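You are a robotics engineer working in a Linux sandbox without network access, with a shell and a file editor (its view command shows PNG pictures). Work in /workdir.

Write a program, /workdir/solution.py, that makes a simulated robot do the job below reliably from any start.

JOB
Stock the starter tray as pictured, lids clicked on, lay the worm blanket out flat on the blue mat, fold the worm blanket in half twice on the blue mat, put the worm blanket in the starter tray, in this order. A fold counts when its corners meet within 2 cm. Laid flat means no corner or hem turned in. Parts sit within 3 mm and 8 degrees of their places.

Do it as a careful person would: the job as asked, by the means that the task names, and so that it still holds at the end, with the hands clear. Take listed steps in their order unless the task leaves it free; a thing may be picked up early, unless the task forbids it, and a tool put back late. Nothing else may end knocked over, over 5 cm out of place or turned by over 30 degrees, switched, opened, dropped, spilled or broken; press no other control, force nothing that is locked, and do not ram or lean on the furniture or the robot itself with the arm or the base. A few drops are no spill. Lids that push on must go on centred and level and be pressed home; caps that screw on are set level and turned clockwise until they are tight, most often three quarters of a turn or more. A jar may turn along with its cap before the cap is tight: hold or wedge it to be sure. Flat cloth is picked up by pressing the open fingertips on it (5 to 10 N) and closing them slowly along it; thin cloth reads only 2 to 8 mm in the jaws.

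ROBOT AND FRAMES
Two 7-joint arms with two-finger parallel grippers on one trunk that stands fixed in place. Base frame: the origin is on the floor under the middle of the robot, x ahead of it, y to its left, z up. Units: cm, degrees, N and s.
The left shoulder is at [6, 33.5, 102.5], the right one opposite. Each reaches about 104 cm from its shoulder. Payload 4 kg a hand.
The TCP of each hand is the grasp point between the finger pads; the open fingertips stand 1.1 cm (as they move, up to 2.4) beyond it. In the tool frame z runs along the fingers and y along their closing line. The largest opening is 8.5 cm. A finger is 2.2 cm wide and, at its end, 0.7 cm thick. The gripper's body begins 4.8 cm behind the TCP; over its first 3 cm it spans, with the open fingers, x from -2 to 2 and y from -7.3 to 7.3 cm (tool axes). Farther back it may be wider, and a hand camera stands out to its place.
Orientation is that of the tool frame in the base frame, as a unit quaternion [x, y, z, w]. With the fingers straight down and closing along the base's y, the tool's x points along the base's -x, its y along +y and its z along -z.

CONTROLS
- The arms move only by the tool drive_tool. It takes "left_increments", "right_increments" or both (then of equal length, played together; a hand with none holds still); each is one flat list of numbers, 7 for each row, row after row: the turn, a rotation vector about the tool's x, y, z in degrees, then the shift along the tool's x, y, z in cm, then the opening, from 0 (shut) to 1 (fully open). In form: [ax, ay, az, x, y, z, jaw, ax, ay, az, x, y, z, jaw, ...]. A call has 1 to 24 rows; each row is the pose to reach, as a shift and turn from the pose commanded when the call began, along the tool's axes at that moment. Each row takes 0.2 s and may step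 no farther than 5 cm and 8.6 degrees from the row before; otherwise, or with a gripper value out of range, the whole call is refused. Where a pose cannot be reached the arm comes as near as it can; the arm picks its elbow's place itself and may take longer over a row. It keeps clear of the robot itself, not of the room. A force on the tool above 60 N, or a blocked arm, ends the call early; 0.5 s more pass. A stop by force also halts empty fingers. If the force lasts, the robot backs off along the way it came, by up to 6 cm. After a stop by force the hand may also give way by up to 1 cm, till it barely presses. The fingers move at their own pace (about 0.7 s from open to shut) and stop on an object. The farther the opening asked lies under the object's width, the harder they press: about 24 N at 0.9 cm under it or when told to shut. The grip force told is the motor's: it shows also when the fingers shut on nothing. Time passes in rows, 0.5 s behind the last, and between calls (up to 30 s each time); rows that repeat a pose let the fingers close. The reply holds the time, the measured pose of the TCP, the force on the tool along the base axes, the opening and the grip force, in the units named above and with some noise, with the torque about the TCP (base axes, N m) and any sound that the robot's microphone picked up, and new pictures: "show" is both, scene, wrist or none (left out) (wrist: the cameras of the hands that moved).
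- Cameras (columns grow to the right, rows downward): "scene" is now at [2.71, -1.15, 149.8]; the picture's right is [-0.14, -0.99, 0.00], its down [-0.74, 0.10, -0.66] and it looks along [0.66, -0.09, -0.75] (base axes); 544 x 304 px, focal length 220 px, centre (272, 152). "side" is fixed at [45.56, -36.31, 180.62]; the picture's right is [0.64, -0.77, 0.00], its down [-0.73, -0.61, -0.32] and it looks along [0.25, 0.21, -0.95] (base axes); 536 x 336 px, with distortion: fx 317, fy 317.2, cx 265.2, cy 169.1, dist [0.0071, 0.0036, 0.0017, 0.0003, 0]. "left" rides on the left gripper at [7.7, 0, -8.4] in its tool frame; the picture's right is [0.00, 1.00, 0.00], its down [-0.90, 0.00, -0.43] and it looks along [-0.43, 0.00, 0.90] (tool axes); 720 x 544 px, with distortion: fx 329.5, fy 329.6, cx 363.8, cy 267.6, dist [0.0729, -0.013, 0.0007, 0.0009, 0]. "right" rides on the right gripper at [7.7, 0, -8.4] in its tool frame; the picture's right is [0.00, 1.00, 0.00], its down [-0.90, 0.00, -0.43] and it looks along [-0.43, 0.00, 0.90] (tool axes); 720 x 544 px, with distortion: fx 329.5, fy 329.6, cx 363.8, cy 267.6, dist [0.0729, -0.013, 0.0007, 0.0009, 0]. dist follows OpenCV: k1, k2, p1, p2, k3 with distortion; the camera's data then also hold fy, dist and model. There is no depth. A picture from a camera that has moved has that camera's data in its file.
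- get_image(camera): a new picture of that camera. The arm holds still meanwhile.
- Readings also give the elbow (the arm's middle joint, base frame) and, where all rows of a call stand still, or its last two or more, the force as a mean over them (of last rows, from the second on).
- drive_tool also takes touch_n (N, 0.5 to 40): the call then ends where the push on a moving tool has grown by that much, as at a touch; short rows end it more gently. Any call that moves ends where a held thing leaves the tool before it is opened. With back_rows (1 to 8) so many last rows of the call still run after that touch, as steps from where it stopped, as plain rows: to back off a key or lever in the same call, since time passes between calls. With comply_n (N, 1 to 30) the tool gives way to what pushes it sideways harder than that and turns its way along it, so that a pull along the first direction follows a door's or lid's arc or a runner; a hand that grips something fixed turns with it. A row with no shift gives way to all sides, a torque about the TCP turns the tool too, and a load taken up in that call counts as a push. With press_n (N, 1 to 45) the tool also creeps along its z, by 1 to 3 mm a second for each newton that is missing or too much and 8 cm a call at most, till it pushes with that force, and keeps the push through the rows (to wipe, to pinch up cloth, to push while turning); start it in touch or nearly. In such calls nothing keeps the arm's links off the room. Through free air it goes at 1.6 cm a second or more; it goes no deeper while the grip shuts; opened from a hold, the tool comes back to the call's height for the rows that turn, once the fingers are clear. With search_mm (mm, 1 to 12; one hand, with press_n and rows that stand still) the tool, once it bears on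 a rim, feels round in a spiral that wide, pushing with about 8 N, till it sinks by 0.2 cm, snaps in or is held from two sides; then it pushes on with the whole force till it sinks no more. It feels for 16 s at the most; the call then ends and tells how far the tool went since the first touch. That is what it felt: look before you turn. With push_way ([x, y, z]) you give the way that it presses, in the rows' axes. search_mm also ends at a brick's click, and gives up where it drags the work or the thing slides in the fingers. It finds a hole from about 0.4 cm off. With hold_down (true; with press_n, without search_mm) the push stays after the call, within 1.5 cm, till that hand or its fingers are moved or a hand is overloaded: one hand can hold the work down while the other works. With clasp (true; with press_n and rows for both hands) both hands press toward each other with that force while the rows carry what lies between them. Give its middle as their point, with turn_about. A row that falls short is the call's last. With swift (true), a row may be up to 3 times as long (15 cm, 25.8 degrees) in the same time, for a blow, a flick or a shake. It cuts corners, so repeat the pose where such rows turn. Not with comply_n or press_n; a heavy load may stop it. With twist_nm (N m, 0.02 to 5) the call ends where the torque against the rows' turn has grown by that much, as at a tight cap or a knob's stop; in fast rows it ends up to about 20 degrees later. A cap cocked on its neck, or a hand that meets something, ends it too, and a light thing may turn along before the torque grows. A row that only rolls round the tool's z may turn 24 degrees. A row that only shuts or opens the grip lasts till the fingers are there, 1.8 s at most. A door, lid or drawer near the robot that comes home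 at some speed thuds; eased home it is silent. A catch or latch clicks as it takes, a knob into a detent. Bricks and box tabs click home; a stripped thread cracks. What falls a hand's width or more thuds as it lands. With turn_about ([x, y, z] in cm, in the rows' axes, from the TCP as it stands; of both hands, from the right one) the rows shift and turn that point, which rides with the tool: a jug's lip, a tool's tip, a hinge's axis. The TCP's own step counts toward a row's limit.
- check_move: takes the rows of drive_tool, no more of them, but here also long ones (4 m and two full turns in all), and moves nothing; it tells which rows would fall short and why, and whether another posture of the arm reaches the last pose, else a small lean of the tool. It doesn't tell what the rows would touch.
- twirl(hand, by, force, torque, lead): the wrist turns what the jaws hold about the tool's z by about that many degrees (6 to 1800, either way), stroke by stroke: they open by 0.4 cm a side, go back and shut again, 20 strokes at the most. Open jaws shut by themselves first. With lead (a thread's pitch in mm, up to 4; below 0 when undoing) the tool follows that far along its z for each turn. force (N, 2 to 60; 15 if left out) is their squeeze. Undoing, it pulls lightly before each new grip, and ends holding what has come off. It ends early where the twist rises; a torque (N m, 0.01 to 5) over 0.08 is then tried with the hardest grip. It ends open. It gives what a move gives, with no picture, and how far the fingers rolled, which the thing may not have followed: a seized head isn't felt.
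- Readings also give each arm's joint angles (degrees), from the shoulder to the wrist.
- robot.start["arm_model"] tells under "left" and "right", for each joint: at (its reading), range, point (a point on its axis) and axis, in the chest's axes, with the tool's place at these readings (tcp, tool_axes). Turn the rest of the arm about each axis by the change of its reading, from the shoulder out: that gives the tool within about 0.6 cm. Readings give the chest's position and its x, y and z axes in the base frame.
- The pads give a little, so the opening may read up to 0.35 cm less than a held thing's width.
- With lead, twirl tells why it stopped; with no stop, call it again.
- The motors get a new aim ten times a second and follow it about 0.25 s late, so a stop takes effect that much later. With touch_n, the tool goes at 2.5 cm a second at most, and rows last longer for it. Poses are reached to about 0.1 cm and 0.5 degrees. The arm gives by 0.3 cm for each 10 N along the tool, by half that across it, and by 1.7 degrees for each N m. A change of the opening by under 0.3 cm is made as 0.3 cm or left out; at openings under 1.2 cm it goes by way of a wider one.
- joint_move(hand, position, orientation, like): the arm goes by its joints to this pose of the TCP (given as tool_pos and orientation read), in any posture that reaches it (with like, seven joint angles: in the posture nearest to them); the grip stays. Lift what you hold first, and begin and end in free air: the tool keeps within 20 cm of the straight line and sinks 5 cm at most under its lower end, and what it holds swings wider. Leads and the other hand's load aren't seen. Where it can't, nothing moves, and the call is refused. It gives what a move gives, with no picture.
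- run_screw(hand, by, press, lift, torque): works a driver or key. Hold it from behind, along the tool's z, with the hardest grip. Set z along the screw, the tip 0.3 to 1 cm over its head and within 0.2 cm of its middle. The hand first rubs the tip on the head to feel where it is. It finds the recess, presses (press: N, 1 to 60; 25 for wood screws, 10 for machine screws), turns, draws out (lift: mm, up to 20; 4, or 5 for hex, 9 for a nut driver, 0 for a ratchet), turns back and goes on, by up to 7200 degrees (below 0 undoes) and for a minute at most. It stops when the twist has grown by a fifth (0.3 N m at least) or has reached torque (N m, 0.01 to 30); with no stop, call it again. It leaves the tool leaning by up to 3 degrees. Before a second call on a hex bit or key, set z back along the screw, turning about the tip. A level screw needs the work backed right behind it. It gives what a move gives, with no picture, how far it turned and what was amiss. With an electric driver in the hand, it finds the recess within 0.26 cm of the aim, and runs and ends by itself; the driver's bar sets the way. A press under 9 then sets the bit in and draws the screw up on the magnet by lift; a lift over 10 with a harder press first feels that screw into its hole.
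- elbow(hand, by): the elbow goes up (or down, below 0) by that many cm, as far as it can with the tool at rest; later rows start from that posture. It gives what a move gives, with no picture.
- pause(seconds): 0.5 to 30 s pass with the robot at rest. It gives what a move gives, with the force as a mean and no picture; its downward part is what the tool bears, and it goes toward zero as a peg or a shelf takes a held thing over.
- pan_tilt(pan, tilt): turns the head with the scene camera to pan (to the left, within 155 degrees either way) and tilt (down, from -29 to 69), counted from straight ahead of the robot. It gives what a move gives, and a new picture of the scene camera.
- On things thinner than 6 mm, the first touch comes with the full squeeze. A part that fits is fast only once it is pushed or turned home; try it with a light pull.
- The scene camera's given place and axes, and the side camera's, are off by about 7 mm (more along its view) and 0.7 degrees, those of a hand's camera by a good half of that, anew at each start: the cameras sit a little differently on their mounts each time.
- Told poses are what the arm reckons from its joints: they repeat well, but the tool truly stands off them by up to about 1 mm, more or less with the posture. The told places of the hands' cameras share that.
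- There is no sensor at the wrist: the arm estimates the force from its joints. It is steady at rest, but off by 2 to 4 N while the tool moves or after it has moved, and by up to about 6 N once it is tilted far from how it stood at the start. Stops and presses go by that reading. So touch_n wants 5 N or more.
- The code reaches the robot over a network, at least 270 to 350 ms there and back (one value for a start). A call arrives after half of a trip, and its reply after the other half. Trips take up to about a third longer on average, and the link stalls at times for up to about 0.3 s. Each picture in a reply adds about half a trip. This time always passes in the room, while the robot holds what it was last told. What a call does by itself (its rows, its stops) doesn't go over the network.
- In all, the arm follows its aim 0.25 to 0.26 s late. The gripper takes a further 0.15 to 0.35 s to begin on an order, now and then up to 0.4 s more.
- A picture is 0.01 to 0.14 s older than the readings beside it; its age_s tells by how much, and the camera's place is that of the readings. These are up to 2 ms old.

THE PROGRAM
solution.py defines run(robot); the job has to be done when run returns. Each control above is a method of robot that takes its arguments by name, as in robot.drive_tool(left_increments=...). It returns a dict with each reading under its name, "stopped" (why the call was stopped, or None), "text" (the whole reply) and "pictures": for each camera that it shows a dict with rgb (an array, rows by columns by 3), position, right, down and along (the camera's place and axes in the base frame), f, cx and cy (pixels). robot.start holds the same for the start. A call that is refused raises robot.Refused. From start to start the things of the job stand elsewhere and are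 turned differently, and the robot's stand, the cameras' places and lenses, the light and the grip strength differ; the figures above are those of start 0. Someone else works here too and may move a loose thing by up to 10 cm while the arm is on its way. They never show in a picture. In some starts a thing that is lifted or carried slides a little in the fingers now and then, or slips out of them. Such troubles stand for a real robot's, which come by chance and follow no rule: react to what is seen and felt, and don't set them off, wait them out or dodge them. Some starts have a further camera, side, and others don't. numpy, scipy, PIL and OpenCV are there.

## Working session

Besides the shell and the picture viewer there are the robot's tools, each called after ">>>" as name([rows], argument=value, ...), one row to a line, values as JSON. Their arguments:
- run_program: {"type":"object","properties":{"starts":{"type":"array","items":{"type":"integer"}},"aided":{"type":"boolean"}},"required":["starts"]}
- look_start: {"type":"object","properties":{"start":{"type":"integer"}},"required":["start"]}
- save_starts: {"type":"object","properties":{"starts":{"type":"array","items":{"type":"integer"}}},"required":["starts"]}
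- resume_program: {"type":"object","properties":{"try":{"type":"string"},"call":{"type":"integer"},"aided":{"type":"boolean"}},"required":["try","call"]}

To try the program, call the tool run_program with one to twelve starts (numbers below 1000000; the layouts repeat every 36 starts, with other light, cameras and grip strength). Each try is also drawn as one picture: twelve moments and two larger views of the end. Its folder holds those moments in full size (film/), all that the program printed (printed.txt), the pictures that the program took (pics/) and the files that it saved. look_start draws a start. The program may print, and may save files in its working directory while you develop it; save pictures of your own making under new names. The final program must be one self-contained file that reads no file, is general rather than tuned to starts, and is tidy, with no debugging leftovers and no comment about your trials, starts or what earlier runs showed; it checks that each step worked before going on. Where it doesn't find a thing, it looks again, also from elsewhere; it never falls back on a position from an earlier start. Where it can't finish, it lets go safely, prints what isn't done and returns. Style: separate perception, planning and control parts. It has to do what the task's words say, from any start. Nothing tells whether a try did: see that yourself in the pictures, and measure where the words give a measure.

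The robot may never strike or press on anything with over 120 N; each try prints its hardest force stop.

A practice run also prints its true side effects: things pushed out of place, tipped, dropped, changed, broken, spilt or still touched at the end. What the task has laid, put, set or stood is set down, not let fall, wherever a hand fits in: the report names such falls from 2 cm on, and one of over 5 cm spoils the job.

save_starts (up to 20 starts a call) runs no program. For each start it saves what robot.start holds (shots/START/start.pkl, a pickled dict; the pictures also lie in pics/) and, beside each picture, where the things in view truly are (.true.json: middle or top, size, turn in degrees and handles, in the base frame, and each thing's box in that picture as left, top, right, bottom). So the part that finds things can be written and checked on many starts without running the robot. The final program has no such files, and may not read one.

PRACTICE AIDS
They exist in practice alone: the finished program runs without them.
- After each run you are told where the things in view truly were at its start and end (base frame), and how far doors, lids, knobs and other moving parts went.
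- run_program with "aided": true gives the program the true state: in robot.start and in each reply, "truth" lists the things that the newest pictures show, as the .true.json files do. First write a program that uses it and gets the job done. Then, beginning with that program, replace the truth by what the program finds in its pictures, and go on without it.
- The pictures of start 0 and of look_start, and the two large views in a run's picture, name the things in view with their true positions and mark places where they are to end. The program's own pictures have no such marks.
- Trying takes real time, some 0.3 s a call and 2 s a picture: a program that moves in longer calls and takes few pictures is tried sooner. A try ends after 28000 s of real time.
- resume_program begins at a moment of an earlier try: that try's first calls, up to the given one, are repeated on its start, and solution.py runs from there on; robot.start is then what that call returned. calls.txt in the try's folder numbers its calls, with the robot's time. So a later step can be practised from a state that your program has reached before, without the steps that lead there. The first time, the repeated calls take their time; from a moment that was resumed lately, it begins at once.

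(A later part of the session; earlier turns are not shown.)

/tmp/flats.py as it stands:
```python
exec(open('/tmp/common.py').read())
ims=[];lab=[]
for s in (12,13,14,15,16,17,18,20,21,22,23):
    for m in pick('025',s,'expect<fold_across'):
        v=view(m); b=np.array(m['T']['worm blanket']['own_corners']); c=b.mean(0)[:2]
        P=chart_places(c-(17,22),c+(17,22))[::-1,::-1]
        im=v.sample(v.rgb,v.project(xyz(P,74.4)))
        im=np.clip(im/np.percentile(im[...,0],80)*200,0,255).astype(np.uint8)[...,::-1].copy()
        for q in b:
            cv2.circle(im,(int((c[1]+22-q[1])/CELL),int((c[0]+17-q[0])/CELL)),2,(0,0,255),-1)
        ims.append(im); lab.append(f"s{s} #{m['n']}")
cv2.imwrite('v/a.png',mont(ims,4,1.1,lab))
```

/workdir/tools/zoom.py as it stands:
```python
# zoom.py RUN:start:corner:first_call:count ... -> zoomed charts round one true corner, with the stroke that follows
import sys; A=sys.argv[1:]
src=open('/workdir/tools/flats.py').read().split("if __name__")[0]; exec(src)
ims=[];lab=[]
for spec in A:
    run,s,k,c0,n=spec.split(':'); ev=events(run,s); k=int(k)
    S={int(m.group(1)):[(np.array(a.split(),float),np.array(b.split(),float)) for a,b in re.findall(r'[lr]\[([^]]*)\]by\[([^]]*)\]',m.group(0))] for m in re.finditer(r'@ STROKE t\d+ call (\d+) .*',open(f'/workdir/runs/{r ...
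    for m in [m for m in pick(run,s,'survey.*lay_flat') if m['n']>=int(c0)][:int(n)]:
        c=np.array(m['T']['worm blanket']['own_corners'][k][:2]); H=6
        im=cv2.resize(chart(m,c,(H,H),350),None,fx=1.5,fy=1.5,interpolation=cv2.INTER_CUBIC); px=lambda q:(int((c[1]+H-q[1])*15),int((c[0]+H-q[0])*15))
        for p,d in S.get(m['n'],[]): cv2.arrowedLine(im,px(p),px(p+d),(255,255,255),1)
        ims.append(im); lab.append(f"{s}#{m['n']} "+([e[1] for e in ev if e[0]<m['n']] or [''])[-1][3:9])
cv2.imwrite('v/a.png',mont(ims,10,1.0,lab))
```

View /workdir/v/a.png

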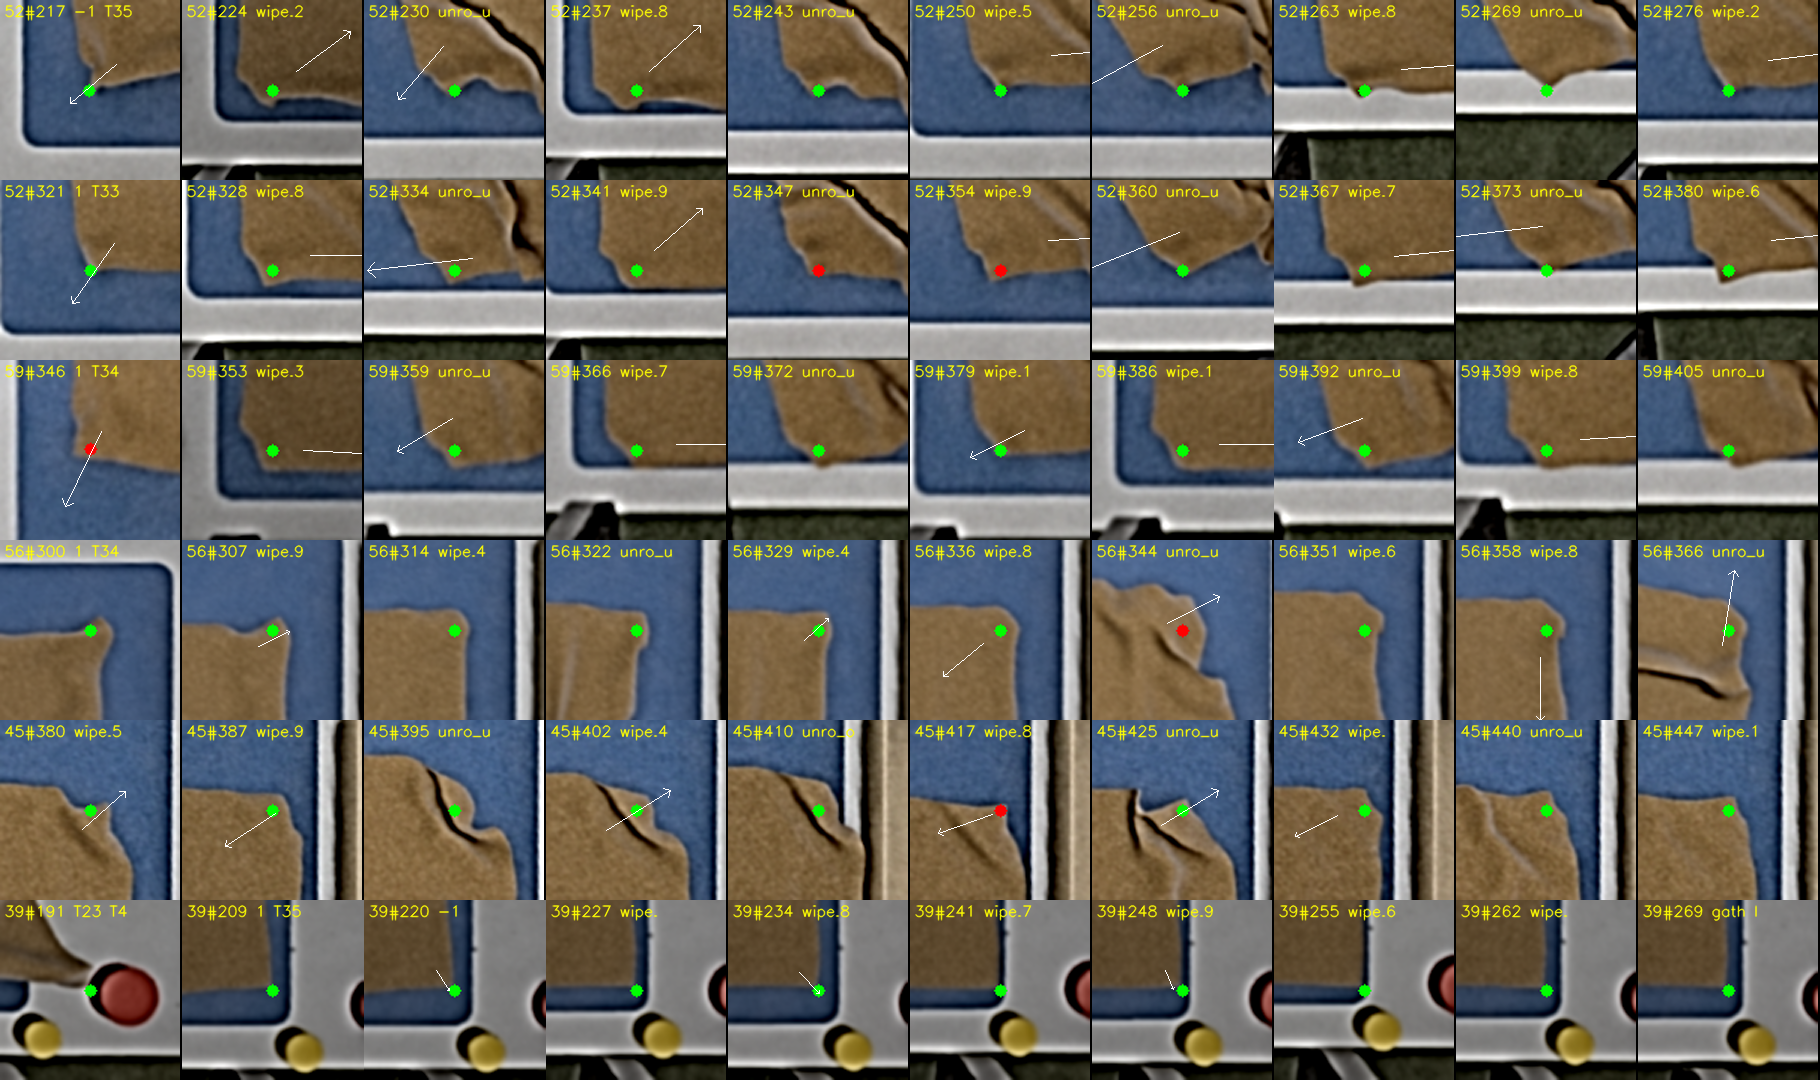

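```bash
cd /workdir; python tools/offs.py 030 36,37,38,39,40,41,42,43,44,45,46,47 | cut -c1-200; python tools/zoom.py 030:47:3:330:10 030:40:3:330:10 030:38:0:350:10 031:54:3:147:10 031:54:3:266:10 031:50:3:100:10
```

```text
36 flat t961 cover 1.000 len [27.0, 37.2, 27.2, 37.3] skew 0.6 gap [0.2, 0.1, 0.1, 0.0, 0.1, 0.1, 0.1, 0.1] mis [0.4, 18.8, 18.8] at [68.8, 8.3] -0
    laid 0.51 0.2 far [+0.2 -0.1 -0.8] near [-0.1 -0.1 -0.1] | l0.2 r0.2  len [27.4, 18.6, 27.6, 18.7] mis [18.6, 0.4, 13.7]
    laid 0.25 1.7 FL[+0.3 -0.4]z0.8 FR[-0.6 +0.6]z0.6 NR[+0.8 -0.4]z0.0 NL[-0.6 +0.2]z0.1 | l0.31 b25.7 l0.31 r0.2  len [14.2, 18.5, 13.4, 18.8] mis [18.7, 13.9, 1.0]
    dress 0.26 1.8 FL[+0.9 +0.0]z0.6 FR[-0.8 +0.5]z0.3 NR[+0.6 -0.6]z0.0 NL[-0.8 -0.1]z0.0 |  len [13.7, 18.4, 13.8, 18.9] mis [18.8, 13.6, 0.6]
    laid 0.26 1.6 FL[+0.7 -0.8]z0.8 FR[-0.4 +0.1]z0.6 NR[-0.0 +0.6]z0.4 NL[-0.1 +0.2]z0.2 | l0.28 r0.31  len [15.8, 20.4, 15.9, 17.8] mis [19.4, 11.5, 3.2]
37 flat t800 cover 0.987 len [26.7, 37.1, 27.1, 37.1] skew 0.9 gap [0.2, 0.5, 0.1, 0.3, 0.2, 0.2, 0.2, 0.1] mis [0.6, 18.6, 18.6] at [69.0, 11.3] 3
    laid 0.51 1.1 far [+1.0 -0.4 -0.4] near [-0.5 +0.2 -1.5] | l0.24 r0.24  len [28.1, 18.7, 27.7, 18.4] mis [18.8, 0.8, 14.2]
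    dress 0.5 1.2 far [+0.3 -0.3 -0.2] near [-1.2 -0.2 -1.4] |  len [27.5, 18.6, 27.7, 18.7] mis [18.6, 0.8, 13.8]
    laid 0.26 1.9 FL[-0.4 -0.4]z1.0 FR[+1.0 +0.2]z0.9 NR[+0.3 +0.2]z0.1 NL[-0.9 +0.1]z0.0 | l0.24 b25.5 l0.24 r0.2  len [14.6, 18.5, 14.3, 18.6] mis [18.7, 13.0, 1.5]
    dress 0.26 2.8 FL[+0.2 -0.3]z0.7 FR[+1.4 +0.3]z0.5 NR[-0.1 +0.1]z0.0 NL[-1.4 -0.0]z0.0 |  len [14.7, 18.7, 13.9, 18.6] mis [18.6, 13.4, 1.1]
    laid 0.27 3.1 FL[-0.9 +0.4]z2.0 FR[+1.4 +0.3]z1.5 NR[+1.1 -0.1]z0.9 NL[-1.6 -0.5]z0.2 | l0.37 r0.51  len [16.4, 18.3, 16.0, 18.7] mis [18.9, 11.3, 2.5]
    dress 0.27 2.7 FL[-1.2 -0.0]z1.8 FR[+1.3 -0.0]z1.6 NR[+1.2 +0.1]z0.9 NL[-1.4 -0.0]z0.2 |  len [14.9, 18.4, 14.9, 18.3] mis [18.9, 12.4, 1.2]
    dress 0.27 3.5 FL[-0.2 +0.0]z1.1 FR[+1.5 -0.4]z0.7 NR[+0.5 +0.1]z0.2 NL[-1.9 +0.3]z0.2 |  len [17.0, 18.7, 14.9, 18.3] mis [18.9, 12.4, 3.1]
    dress 0.28 4.6 FL[+0.5 -0.1]z1.2 FR[+2.0 -0.4]z0.9 NR[+0.0 +0.1]z0.2 NL[-2.5 +0.3]z0.2 |  len [18.6, 18.9, 16.4, 18.1] mis [19.1, 10.9, 4.7]
38 flat t889 cover 0.991 len [26.8, 37.8, 27.4, 36.7] skew 0.9 gap [0.7, 0.5, 0.7, 0.7, 0.5, 0.2, 0.1, 0.7] mis [0.7, 19.3, 19.3] at [69.3, 9.8] 0
    laid 0.52 3.4 far [+1.5 -0.1 +0.2] near [+1.7 +2.9 -1.3] | l0.24 r0.36  len [29.3, 19.7, 27.8, 18.3] mis [18.9, 2.1, 15.4]
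    dress 0.5 1.8 far [+1.5 -0.1 +0.4] near [+1.6 +0.8 -1.1] |  len [28.9, 18.9, 27.8, 17.6] mis [19.6, 1.6, 15.0]
    dress 0.5 0.3 far [-0.2 +0.1 -0.4] near [-0.2 -0.2 -1.2] |  len [27.5, 18.6, 27.6, 18.8] mis [18.6, 0.3, 13.7]
    dress 0.5 2.3 far [+0.8 +0.3 +0.2] near [-2.2 -0.6 -1.1] | l0.24 b28.0  len [27.1, 18.5, 27.7, 18.6] mis [18.7, 0.5, 13.8]
    dress 0.5 2.3 far [+0.3 +0.3 -0.2] near [-2.2 -0.6 -1.1] |  len [27.1, 18.4, 27.6, 18.6] mis [18.8, 0.5, 13.7]
    dress 0.5 1.8 far [+0.3 +0.3 -0.2] near [-1.7 -0.5 -1.2] |  len [27.3, 18.5, 27.6, 18.6] mis [18.7, 0.6, 13.7]
    laid 0.26 2.5 FL[-0.7 -0.2]z1.0 FR[-0.3 +0.9]z1.1 NR[+1.7 -0.7]z1.0 NL[-0.6 +0.1]z0.0 | l0.27 b24.7 l0.24 r0.27  len [15.4, 18.4, 13.9, 19.0] mis [18.8, 13.4, 1.8]
    dress 0.26 3.0 FL[+1.2 -0.1]z0.9 FR[-0.1 +0.8]z0.6 NR[+0.7 -0.5]z0.5 NL[-1.8 -0.2]z0.0 |  len [14.0, 18.5, 14.1, 19.0] mis [18.7, 13.3, 1.0]
    laid 0.26 1.4 FL[+0.1 -0.1]z1.9 FR[+0.5 +0.4]z1.4 NR[+0.1 +0.0]z0.6 NL[-0.7 -0.4]z0.2 | l0.48 r0.51  len [16.9, 18.7, 16.6, 19.0] mis [18.5, 10.7, 3.2]
    dress 0.26 1.7 FL[-0.1 -0.6]z2.3 FR[+0.3 -0.1]z2.2 NR[+0.1 -0.4]z1.6 NL[-0.4 +1.1]z0.2 |  len [13.7, 18.3, 14.7, 19.0] mis [18.9, 13.6, 0.8]
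39 flat t979 cover 0.994 len [26.9, 37.4, 27.3, 36.9] skew 0.9 gap [0.2, 0.0, 1.1, 0.0, 0.1, 0.1, 0.5, 0.1] mis [1.2, 18.9, 18.9] at [68.9, 8.7] -1
    laid 0.51 2.6 far [+1.8 -0.5 -0.7] near [+2.6 -0.2 -0.3] | l0.29 r0.4  len [28.6, 18.6, 27.5, 18.6] mis [18.6, 1.6, 14.7]
    dress 0.51 2.6 far [+1.7 -0.5 -0.7] near [+2.4 -0.9 -0.4] |  len [28.4, 18.5, 27.4, 18.4] mis [18.8, 1.1, 14.5]
    dress 0.5 2.1 far [+0.5 -0.4 -0.5] near [+1.7 -1.2 -0.6] |  len [27.8, 18.4, 27.4, 18.7] mis [18.8, 0.5, 13.9]
    laid 0.27 2.3 FL[-0.0 -0.8]z1.3 FR[+0.7 -0.6]z1.1 NR[+0.4 +0.3]z0.0 NL[-1.0 +1.1]z0.0 | l0.32 b24.4 l0.32 r0.23  len [14.6, 19.2, 13.6, 19.9] mis [18.0, 13.7, 1.8]
    dress 0.26 2.3 FL[+0.2 -0.1]z1.2 FR[+0.7 -0.8]z0.6 NR[+0.3 +0.3]z0.0 NL[-1.1 +0.6]z0.0 |  len [14.5, 19.1, 13.6, 19.5] mis [18.1, 13.7, 1.0]
    laid 0.24 6.9 FL[-1.3 +2.6]z2.1 FR[+2.3 -3.3]z0.7 NR[+1.0 -1.2]z0.2 NL[-1.9 +1.9]z0.2 | l0.2 r0.36  len [18.5, 19.7, 17.7, 17.6] mis [19.6, 9.6, 6.5]
40 flat t1242 cover 0.980 len [26.9, 37.3, 26.4, 37.0] skew 0.9 gap [0.0, 0.6, 0.0, 0.1, 0.2, 0.5, 0.2, 0.2] mis [0.8, 18.8, 18.8] at [69.7, 10.4] 6
    laid 0.49 1.5 far [+0.2 -0.8 -1.6] near [-0.4 +1.4 -1.6] | l0.23 r0.19  len [27.2, 18.5, 27.3, 18.4] mis [18.8, 0.5, 13.4]
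    dress 0.49 2.2 far [+1.1 -1.9 -0.7] near [+0.3 +1.1 -1.8] |  len [27.9, 18.4, 27.5, 18.4] mis [18.8, 1.1, 14.0]
    dress 0.48 1.6 far [-0.1 -1.6 +0.0] near [-0.9 +0.2 -1.9] |  len [27.1, 18.3, 27.3, 18.7] mis [18.9, 1.3, 13.4]
    dress 0.51 4.4 far [+1.7 -4.1 -0.1] near [-1.4 +2.0 -2.6] |  len [28.2, 18.9, 27.4, 19.9] mis [18.3, 1.9, 14.3]
    dress 0.5 5.5 far [+2.6 -4.9 +0.0] near [+1.2 -3.1 -1.7] |  len [30.3, 21.7, 27.9, 15.5] mis [21.7, 3.2, 16.4]
    dress 0.53 4.5 far [-0.2 -4.5 +0.0] near [-1.0 -3.5 -1.5] |  len [27.4, 20.7, 27.3, 19.4] mis [17.8, 2.2, 13.5]
    dress 0.52 4.7 far [+1.0 -4.6 -0.1] near [+0.1 -1.4 -1.3] |  len [28.2, 19.2, 27.2, 20.0] mis [18.0, 1.5, 14.3]
    dress 0.51 2.4 far [-0.1 -2.4 +0.0] near [-0.8 -1.3 -1.5] |  len [27.4, 19.5, 27.2, 18.9] mis [18.3, 1.1, 13.5]
41 flat t959 cover 0.998 len [27.3, 37.3, 27.4, 37.3] skew 0.1 gap [1.1, 0.1, 0.2, 0.9, 0.5, 0.1, 1.0, 0.9] mis [1.2, 18.8, 18.8] at [68.6, 9.1] -0
    laid 0.5 1.6 far [+0.8 -1.4 -0.5] near [-0.3 +0.7 -1.5] | l0.23 r0.23  len [27.1, 18.6, 27.6, 18.7] mis [18.6, 0.5, 13.7]
    dress 0.49 1.5 far [+0.8 -1.3 -0.4] near [-0.4 -0.9 -1.2] |  len [27.2, 18.6, 27.5, 18.2] mis [19.0, 0.6, 13.6]
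    dress 0.5 1.6 far [+0.8 -1.3 -0.5] near [-0.6 -1.5 -0.9] |  len [27.2, 18.9, 27.5, 17.8] mis [19.4, 0.7, 13.6]
    dress 0.5 2.1 far [+0.8 -1.3 -0.5] near [-0.8 -1.9 -0.7] |  len [27.3, 19.0, 27.3, 17.7] mis [19.5, 0.8, 13.4]
    laid 0.26 3.4 FL[+0.2 -0.8]z0.8 FR[+0.8 -0.4]z0.5 NR[+0.9 -0.3]z0.3 NL[-1.9 +1.6]z0.0 | l0.23 b25.2 l0.23 r0.59  len [13.9, 17.8, 13.3, 20.9] mis [19.4, 14.0, 2.4]
    dress 0.25 3.6 FL[-1.1 +0.8]z0.7 FR[+0.7 +0.8]z0.2 NR[+1.5 -1.8]z0.1 NL[-1.2 +0.1]z0.0 |  len [14.2, 18.8, 13.5, 17.9] mis [19.3, 13.8, 1.2]
    laid 0.25 5.4 FL[+0.1 +2.7]z0.2 FR[+0.2 -2.3]z0.4 NR[-0.2 -2.7]z0.2 NL[-0.1 +2.3]z0.3 | l0.2 r0.43  len [15.4, 19.4, 16.4, 19.0] mis [18.2, 11.9, 3.3]
    dress 0.26 4.8 FL[+0.1 +1.5]z1.0 FR[+0.2 -2.0]z0.5 NR[-0.2 -2.2]z0.2 NL[-0.2 +2.6]z0.4 |  len [14.9, 17.9, 17.8, 21.7] mis [19.3, 12.4, 3.9]
    dress 0.26 4.8 FL[+0.2 +1.5]z1.0 FR[+0.2 -2.0]z0.5 NR[-0.2 -2.2]z0.2 NL[-0.2 +2.6]z0.4 |  len [14.8, 17.9, 17.9, 21.8] mis [19.3, 12.5, 4.0]
    dress 0.26 4.8 FL[+0.2 +1.5]z1.0 FR[+0.3 -2.0]z0.5 NR[-0.2 -2.2]z0.2 NL[-0.2 +2.6]z0.4 |  len [18.4, 18.0, 14.6, 21.0] mis [19.2, 12.7, 4.5]
42 flat t544 cover 1.008 len [27.4, 37.3, 27.1, 37.6] skew 0.1 gap [0.0, 0.0, 0.3, 0.1, 0.1, 0.1, 0.1, 0.1] mis [0.4, 19.1, 19.1] at [69.7, 9.0] -0
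    laid 0.5 1.1 far [+0.9 -0.6 -0.7] near [+0.6 -0.1 -0.9] | l0.22 r0.22  len [28.1, 18.7, 27.5, 18.7] mis [18.5, 0.8, 14.2]
    laid 0.25 1.3 FL[+0.1 -0.5]z1.3 FR[+0.6 +0.5]z0.7 NR[-0.1 +0.2]z0.0 NL[-0.5 -0.2]z0.0 | l0.29 b25.1 l0.29 r0.25  len [13.7, 18.4, 14.0, 18.9] mis [18.8, 13.6, 0.4]
    laid 0.27 0.9 FL[+0.1 -0.4]z1.9 FR[+0.2 +0.3]z0.5 NR[+0.1 +0.0]z0.2 NL[-0.6 +0.1]z0.2 | l0.47 r0.29  len [16.1, 18.8, 16.3, 18.4] mis [18.8, 11.2, 2.7]
    dress 0.27 1.9 FL[-0.4 -1.1]z1.7 FR[+0.5 -0.1]z1.0 NR[+0.2 +0.5]z0.2 NL[-0.5 +0.8]z0.2 |  len [15.9, 18.1, 14.8, 19.3] mis [19.1, 12.5, 2.5]
    dress 0.27 1.8 FL[-1.0 -0.7]z1.5 FR[+0.8 -0.2]z1.1 NR[+0.5 +0.3]z0.2 NL[-0.2 +0.5]z0.2 |  len [13.9, 18.3, 14.4, 18.9] mis [18.9, 13.4, 0.9]
    dress 0.27 1.5 FL[-0.5 -0.5]z1.4 FR[+0.8 -0.2]z0.8 NR[+0.1 +0.2]z0.2 NL[-0.6 +0.4]z0.2 |  len [14.1, 18.5, 14.5, 18.9] mis [18.7, 13.2, 1.0]
43 flat t1096 cover 0.999 len [27.1, 37.5, 27.3, 37.0] skew 0.7 gap [0.5, 0.0, 0.2, 0.1, 0.1, 0.1, 0.3, 0.1] mis [0.4, 19.0, 19.0] at [68.5, 8.9] -1
    laid 0.52 2.8 far [-1.1 +2.6 +0.6] near [-2.2 -1.1 -0.2] | l0.16 r0.2  len [28.9, 18.6, 27.5, 19.2] mis [18.6, 1.6, 15.0]
    dress 0.51 2.2 far [-1.3 +0.5 +0.3] near [-1.6 -1.5 +0.0] |  len [28.7, 18.7, 27.7, 18.2] mis [19.0, 1.6, 14.8]
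    dress 0.5 1.3 far [-0.3 +0.1 +0.0] near [-0.5 -1.2 -0.2] |  len [27.8, 19.0, 27.5, 18.1] mis [19.1, 1.1, 13.9]
    laid 0.26 1.7 FL[+0.5 -0.6]z0.6 FR[+0.5 +0.5]z0.8 NR[+0.2 -0.2]z0.0 NL[-1.0 +0.2]z0.0 | l0.24 b25.1 l0.24 r0.6  len [14.0, 19.2, 13.2, 18.4] mis [18.8, 14.1, 1.0]
    laid 0.26 1.6 FL[-0.2 -0.9]z1.0 FR[-0.1 -0.3]z1.0 NR[+0.4 +0.6]z0.3 NL[-0.0 +0.5]z0.2 | l0.55 r0.32  len [16.2, 19.5, 15.4, 18.2] mis [19.0, 11.9, 2.9]
44 flat t624 cover 1.006 len [27.3, 37.3, 27.3, 37.3] skew 0.0 gap [0.2, 0.1, 0.1, 0.0, 0.1, 0.1, 0.1, 0.1] mis [0.2, 18.8, 18.8] at [68.8, 9.1] -2
    laid 0.5 0.4 far [+0.2 +0.4 -0.9] near [+0.3 +0.0 -1.6] | l0.65 r0.19  len [27.7, 18.7, 27.7, 18.6] mis [18.6, 0.4, 13.8]
    laid 0.26 3.8 FL[+0.0 +0.2]z0.5 FR[-1.8 +1.6]z0.0 NR[+0.8 -1.2]z1.2 NL[+0.9 -0.5]z0.0 | l0.17 b24.9 l0.17 r0.19  len [14.3, 17.6, 13.8, 20.8] mis [19.6, 13.5, 2.4]
    dress 0.26 3.8 FL[+0.0 +0.2]z0.5 FR[-1.8 +1.6]z0.0 NR[+0.8 -1.2]z1.3 NL[+0.9 -0.5]z0.0 |  len [14.3, 17.6, 13.8, 20.8] mis [19.6, 13.5, 2.4]
    dress 0.25 1.8 FL[+0.2 -0.0]z1.0 FR[-0.8 +0.7]z0.2 NR[+0.4 -0.7]z1.0 NL[+0.2 +0.1]z0.0 |  len [12.9, 18.5, 14.2, 18.9] mis [18.7, 14.4, 1.1]
    laid 0.26 1.9 FL[-0.7 +0.7]z1.0 FR[-0.5 +0.8]z0.2 NR[+0.5 -0.8]z1.5 NL[+0.7 -0.6]z0.2 | l0.36 r0.29  len [16.3, 17.9, 16.2, 19.8] mis [19.3, 11.1, 2.9]
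    dress 0.27 2.2 FL[-1.1 +0.4]z1.2 FR[-0.5 +0.8]z0.3 NR[+0.8 -0.8]z1.4 NL[+0.8 -0.3]z0.2 |  len [15.4, 17.8, 15.5, 19.5] mis [19.4, 11.9, 1.9]
    dress 0.26 2.1 FL[-0.5 +0.4]z1.0 FR[-0.6 +0.8]z0.2 NR[+0.6 -0.9]z1.0 NL[+0.4 -0.3]z0.2 |  len [15.9, 18.0, 15.4, 19.5] mis [19.2, 11.9, 2.4]
    dress 0.26 2.1 FL[-0.5 +0.6]z1.1 FR[-0.6 +0.7]z0.2 NR[+0.7 -1.0]z0.9 NL[+0.4 -0.4]z0.2 |  len [16.0, 18.2, 15.4, 19.4] mis [19.0, 11.9, 2.6]
44 flat t1435 cover 1.009 len [27.3, 37.3, 27.5, 37.2] skew 0.2 gap [0.0, 0.1, 0.1, 0.0, 0.2, 0.1, 0.2, 0.1] mis [0.4, 18.8, 18.8] at [69.8, 9.6] 0
    laid 0.5 1.1 far [+1.0 -0.5 -0.7] near [+0.5 -0.1 -0.9] | l0.24 r0.24  len [27.9, 18.6, 27.6, 18.6] mis [18.6, 0.6, 14.0]
45 flat t468 cover 1.007 len [27.4, 37.1, 27.4, 37.2] skew 0.3 gap [0.0, 0.3, 0.1, 0.0, 0.1, 0.2, 0.1, 0.1] mis [0.2, 18.7, 18.7] at [69.6, 9.9] -1
    laid 0.5 0.4 far [-0.2 -0.1 -0.5] near [-0.4 -0.1 -0.1] | l0.24 r0.24  len [27.8, 18.7, 27.5, 18.7] mis [18.5, 0.5, 13.9]
    dress 0.53 3.0 far [-0.4 -1.8 -0.3] near [-0.6 -2.9 +0.0] |  len [27.9, 20.0, 27.6, 18.9] mis [18.3, 1.5, 14.0]
    dress 0.51 1.7 far [+0.8 -1.5 -0.4] near [+0.5 -0.3 +0.0] |  len [27.8, 18.5, 27.6, 18.9] mis [18.7, 0.6, 13.9]
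    laid 0.24 1.5 FL[-0.0 +0.6]z0.7 FR[+0.8 -0.3]z0.1 NR[+0.0 -0.1]z0.2 NL[-0.8 -0.3]z0.0 | l0.24 b24.9 l0.24 r0.2  len [13.5, 17.8, 13.8, 19.0] mis [19.4, 13.8, 1.1]
    laid 0.25 1.6 FL[-0.5 +0.6]z0.9 FR[+0.7 -0.2]z0.3 NR[+0.6 +0.1]z0.2 NL[-0.9 -0.5]z0.2 | l0.36 r0.48  len [15.0, 17.8, 15.6, 18.6] mis [19.4, 12.3, 2.2]
    dress 0.25 1.7 FL[-0.7 +0.5]z1.0 FR[+0.8 -0.2]z0.4 NR[+0.7 +0.2]z0.2 NL[-0.8 -0.4]z0.2 |  len [15.1, 17.8, 15.0, 18.6] mis [19.4, 12.3, 1.8]
45 flat t1130 cover 1.004 len [27.1, 37.5, 27.6, 36.9] skew 0.2 gap [0.0, 0.0, 0.2, 1.2, 0.1, 0.1, 0.3, 0.6] mis [1.0, 19.0, 19.0] at [68.8, 10.0] 1
    laid 0.51 1.0 far [-0.2 -1.0 +0.0] near [-0.2 -0.4 -0.8] | l0.24 r0.24  len [27.2, 18.8, 27.8, 18.7] mis [18.5, 0.5, 13.9]
    laid 0.26 1.7 FL[+0.1 +0.9]z0.9 FR[+0.3 +0.5]z1.1 NR[+0.3 -0.7]z0.1 NL[-0.6 -0.6]z0.0 | l0.28 b25.2 l0.28 r0.2  len [13.6, 17.7, 14.4, 20.4] mis [19.5, 13.7, 1.9]
    dress 0.28 3.4 FL[+0.2 +1.9]z0.5 FR[+0.5 +1.1]z0.8 NR[+0.1 -1.5]z0.0 NL[-0.8 -1.4]z0.0 |  len [13.7, 17.4, 16.6, 23.3] mis [19.8, 13.6, 4.8]
45 flat t1632 cover 1.010 len [27.4, 37.3, 27.4, 37.3] skew 0.0 gap [0.1, 0.0, 0.0, 0.6, 0.1, 0.1, 0.1, 0.1] mis [0.5, 18.8, 18.8] at [68.9, 9.6] 1
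    laid 0.51 1.3 far [-0.8 -1.0 -0.5] near [-0.3 -0.2 -1.0] | l0.24 r0.24  len [27.3, 18.8, 27.6, 18.7] mis [18.5, 0.3, 13.7]
46 flat t869 cover 1.002 len [27.2, 36.5, 27.4, 37.8] skew 1.0 gap [0.1, 0.2, 0.0, 0.5, 0.1, 0.1, 0.2, 0.1] mis [0.7, 19.3, 19.3] at [69.9, 9.9] 1
    laid 0.5 1.1 far [-0.5 -0.1 +0.0] near [-0.4 -1.0 -0.2] | l0.2 r0.31  len [27.9, 18.7, 27.6, 18.5] mis [18.7, 1.0, 14.0]
    laid 0.26 1.5 FL[-0.3 +0.0]z0.9 FR[+0.7 +0.0]z0.8 NR[+0.2 +0.5]z0.0 NL[-0.7 -0.5]z0.1 | l0.28 b24.8 l0.28 r0.2  len [15.2, 18.1, 13.8, 19.2] mis [19.1, 13.5, 1.4]
    dress 0.25 2.1 FL[+0.4 +0.1]z0.5 FR[+0.9 +0.0]z0.4 NR[-0.1 +0.5]z0.0 NL[-1.1 -0.6]z0.0 |  len [14.1, 18.4, 13.5, 19.0] mis [18.8, 13.8, 0.6]
    laid 0.26 1.5 FL[+0.2 +0.0]z0.9 FR[+0.5 +0.1]z0.8 NR[+0.1 +0.2]z0.2 NL[-0.9 -0.4]z0.2 | l0.39 r0.36  len [16.2, 18.5, 15.9, 18.6] mis [18.7, 11.4, 2.6]
    dress 0.26 1.4 FL[-0.7 +0.5]z1.1 FR[+0.6 +0.0]z1.0 NR[+0.6 +0.0]z0.2 NL[-0.4 -0.6]z0.2 |  len [14.2, 18.4, 15.9, 18.6] mis [18.8, 13.1, 2.0]
    dress 0.26 1.4 FL[-0.8 +0.5]z1.1 FR[+0.6 +0.0]z1.0 NR[+0.6 +0.0]z0.2 NL[-0.3 -0.6]z0.2 |  len [14.2, 18.5, 16.0, 18.6] mis [18.7, 13.1, 2.1]
    dress 0.25 1.4 FL[-0.1 +0.4]z0.8 FR[+0.6 +0.0]z0.9 NR[+0.2 +0.1]z0.2 NL[-0.7 -0.6]z0.2 |  len [15.6, 18.5, 15.8, 18.5] mis [18.7, 11.7, 2.0]
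```

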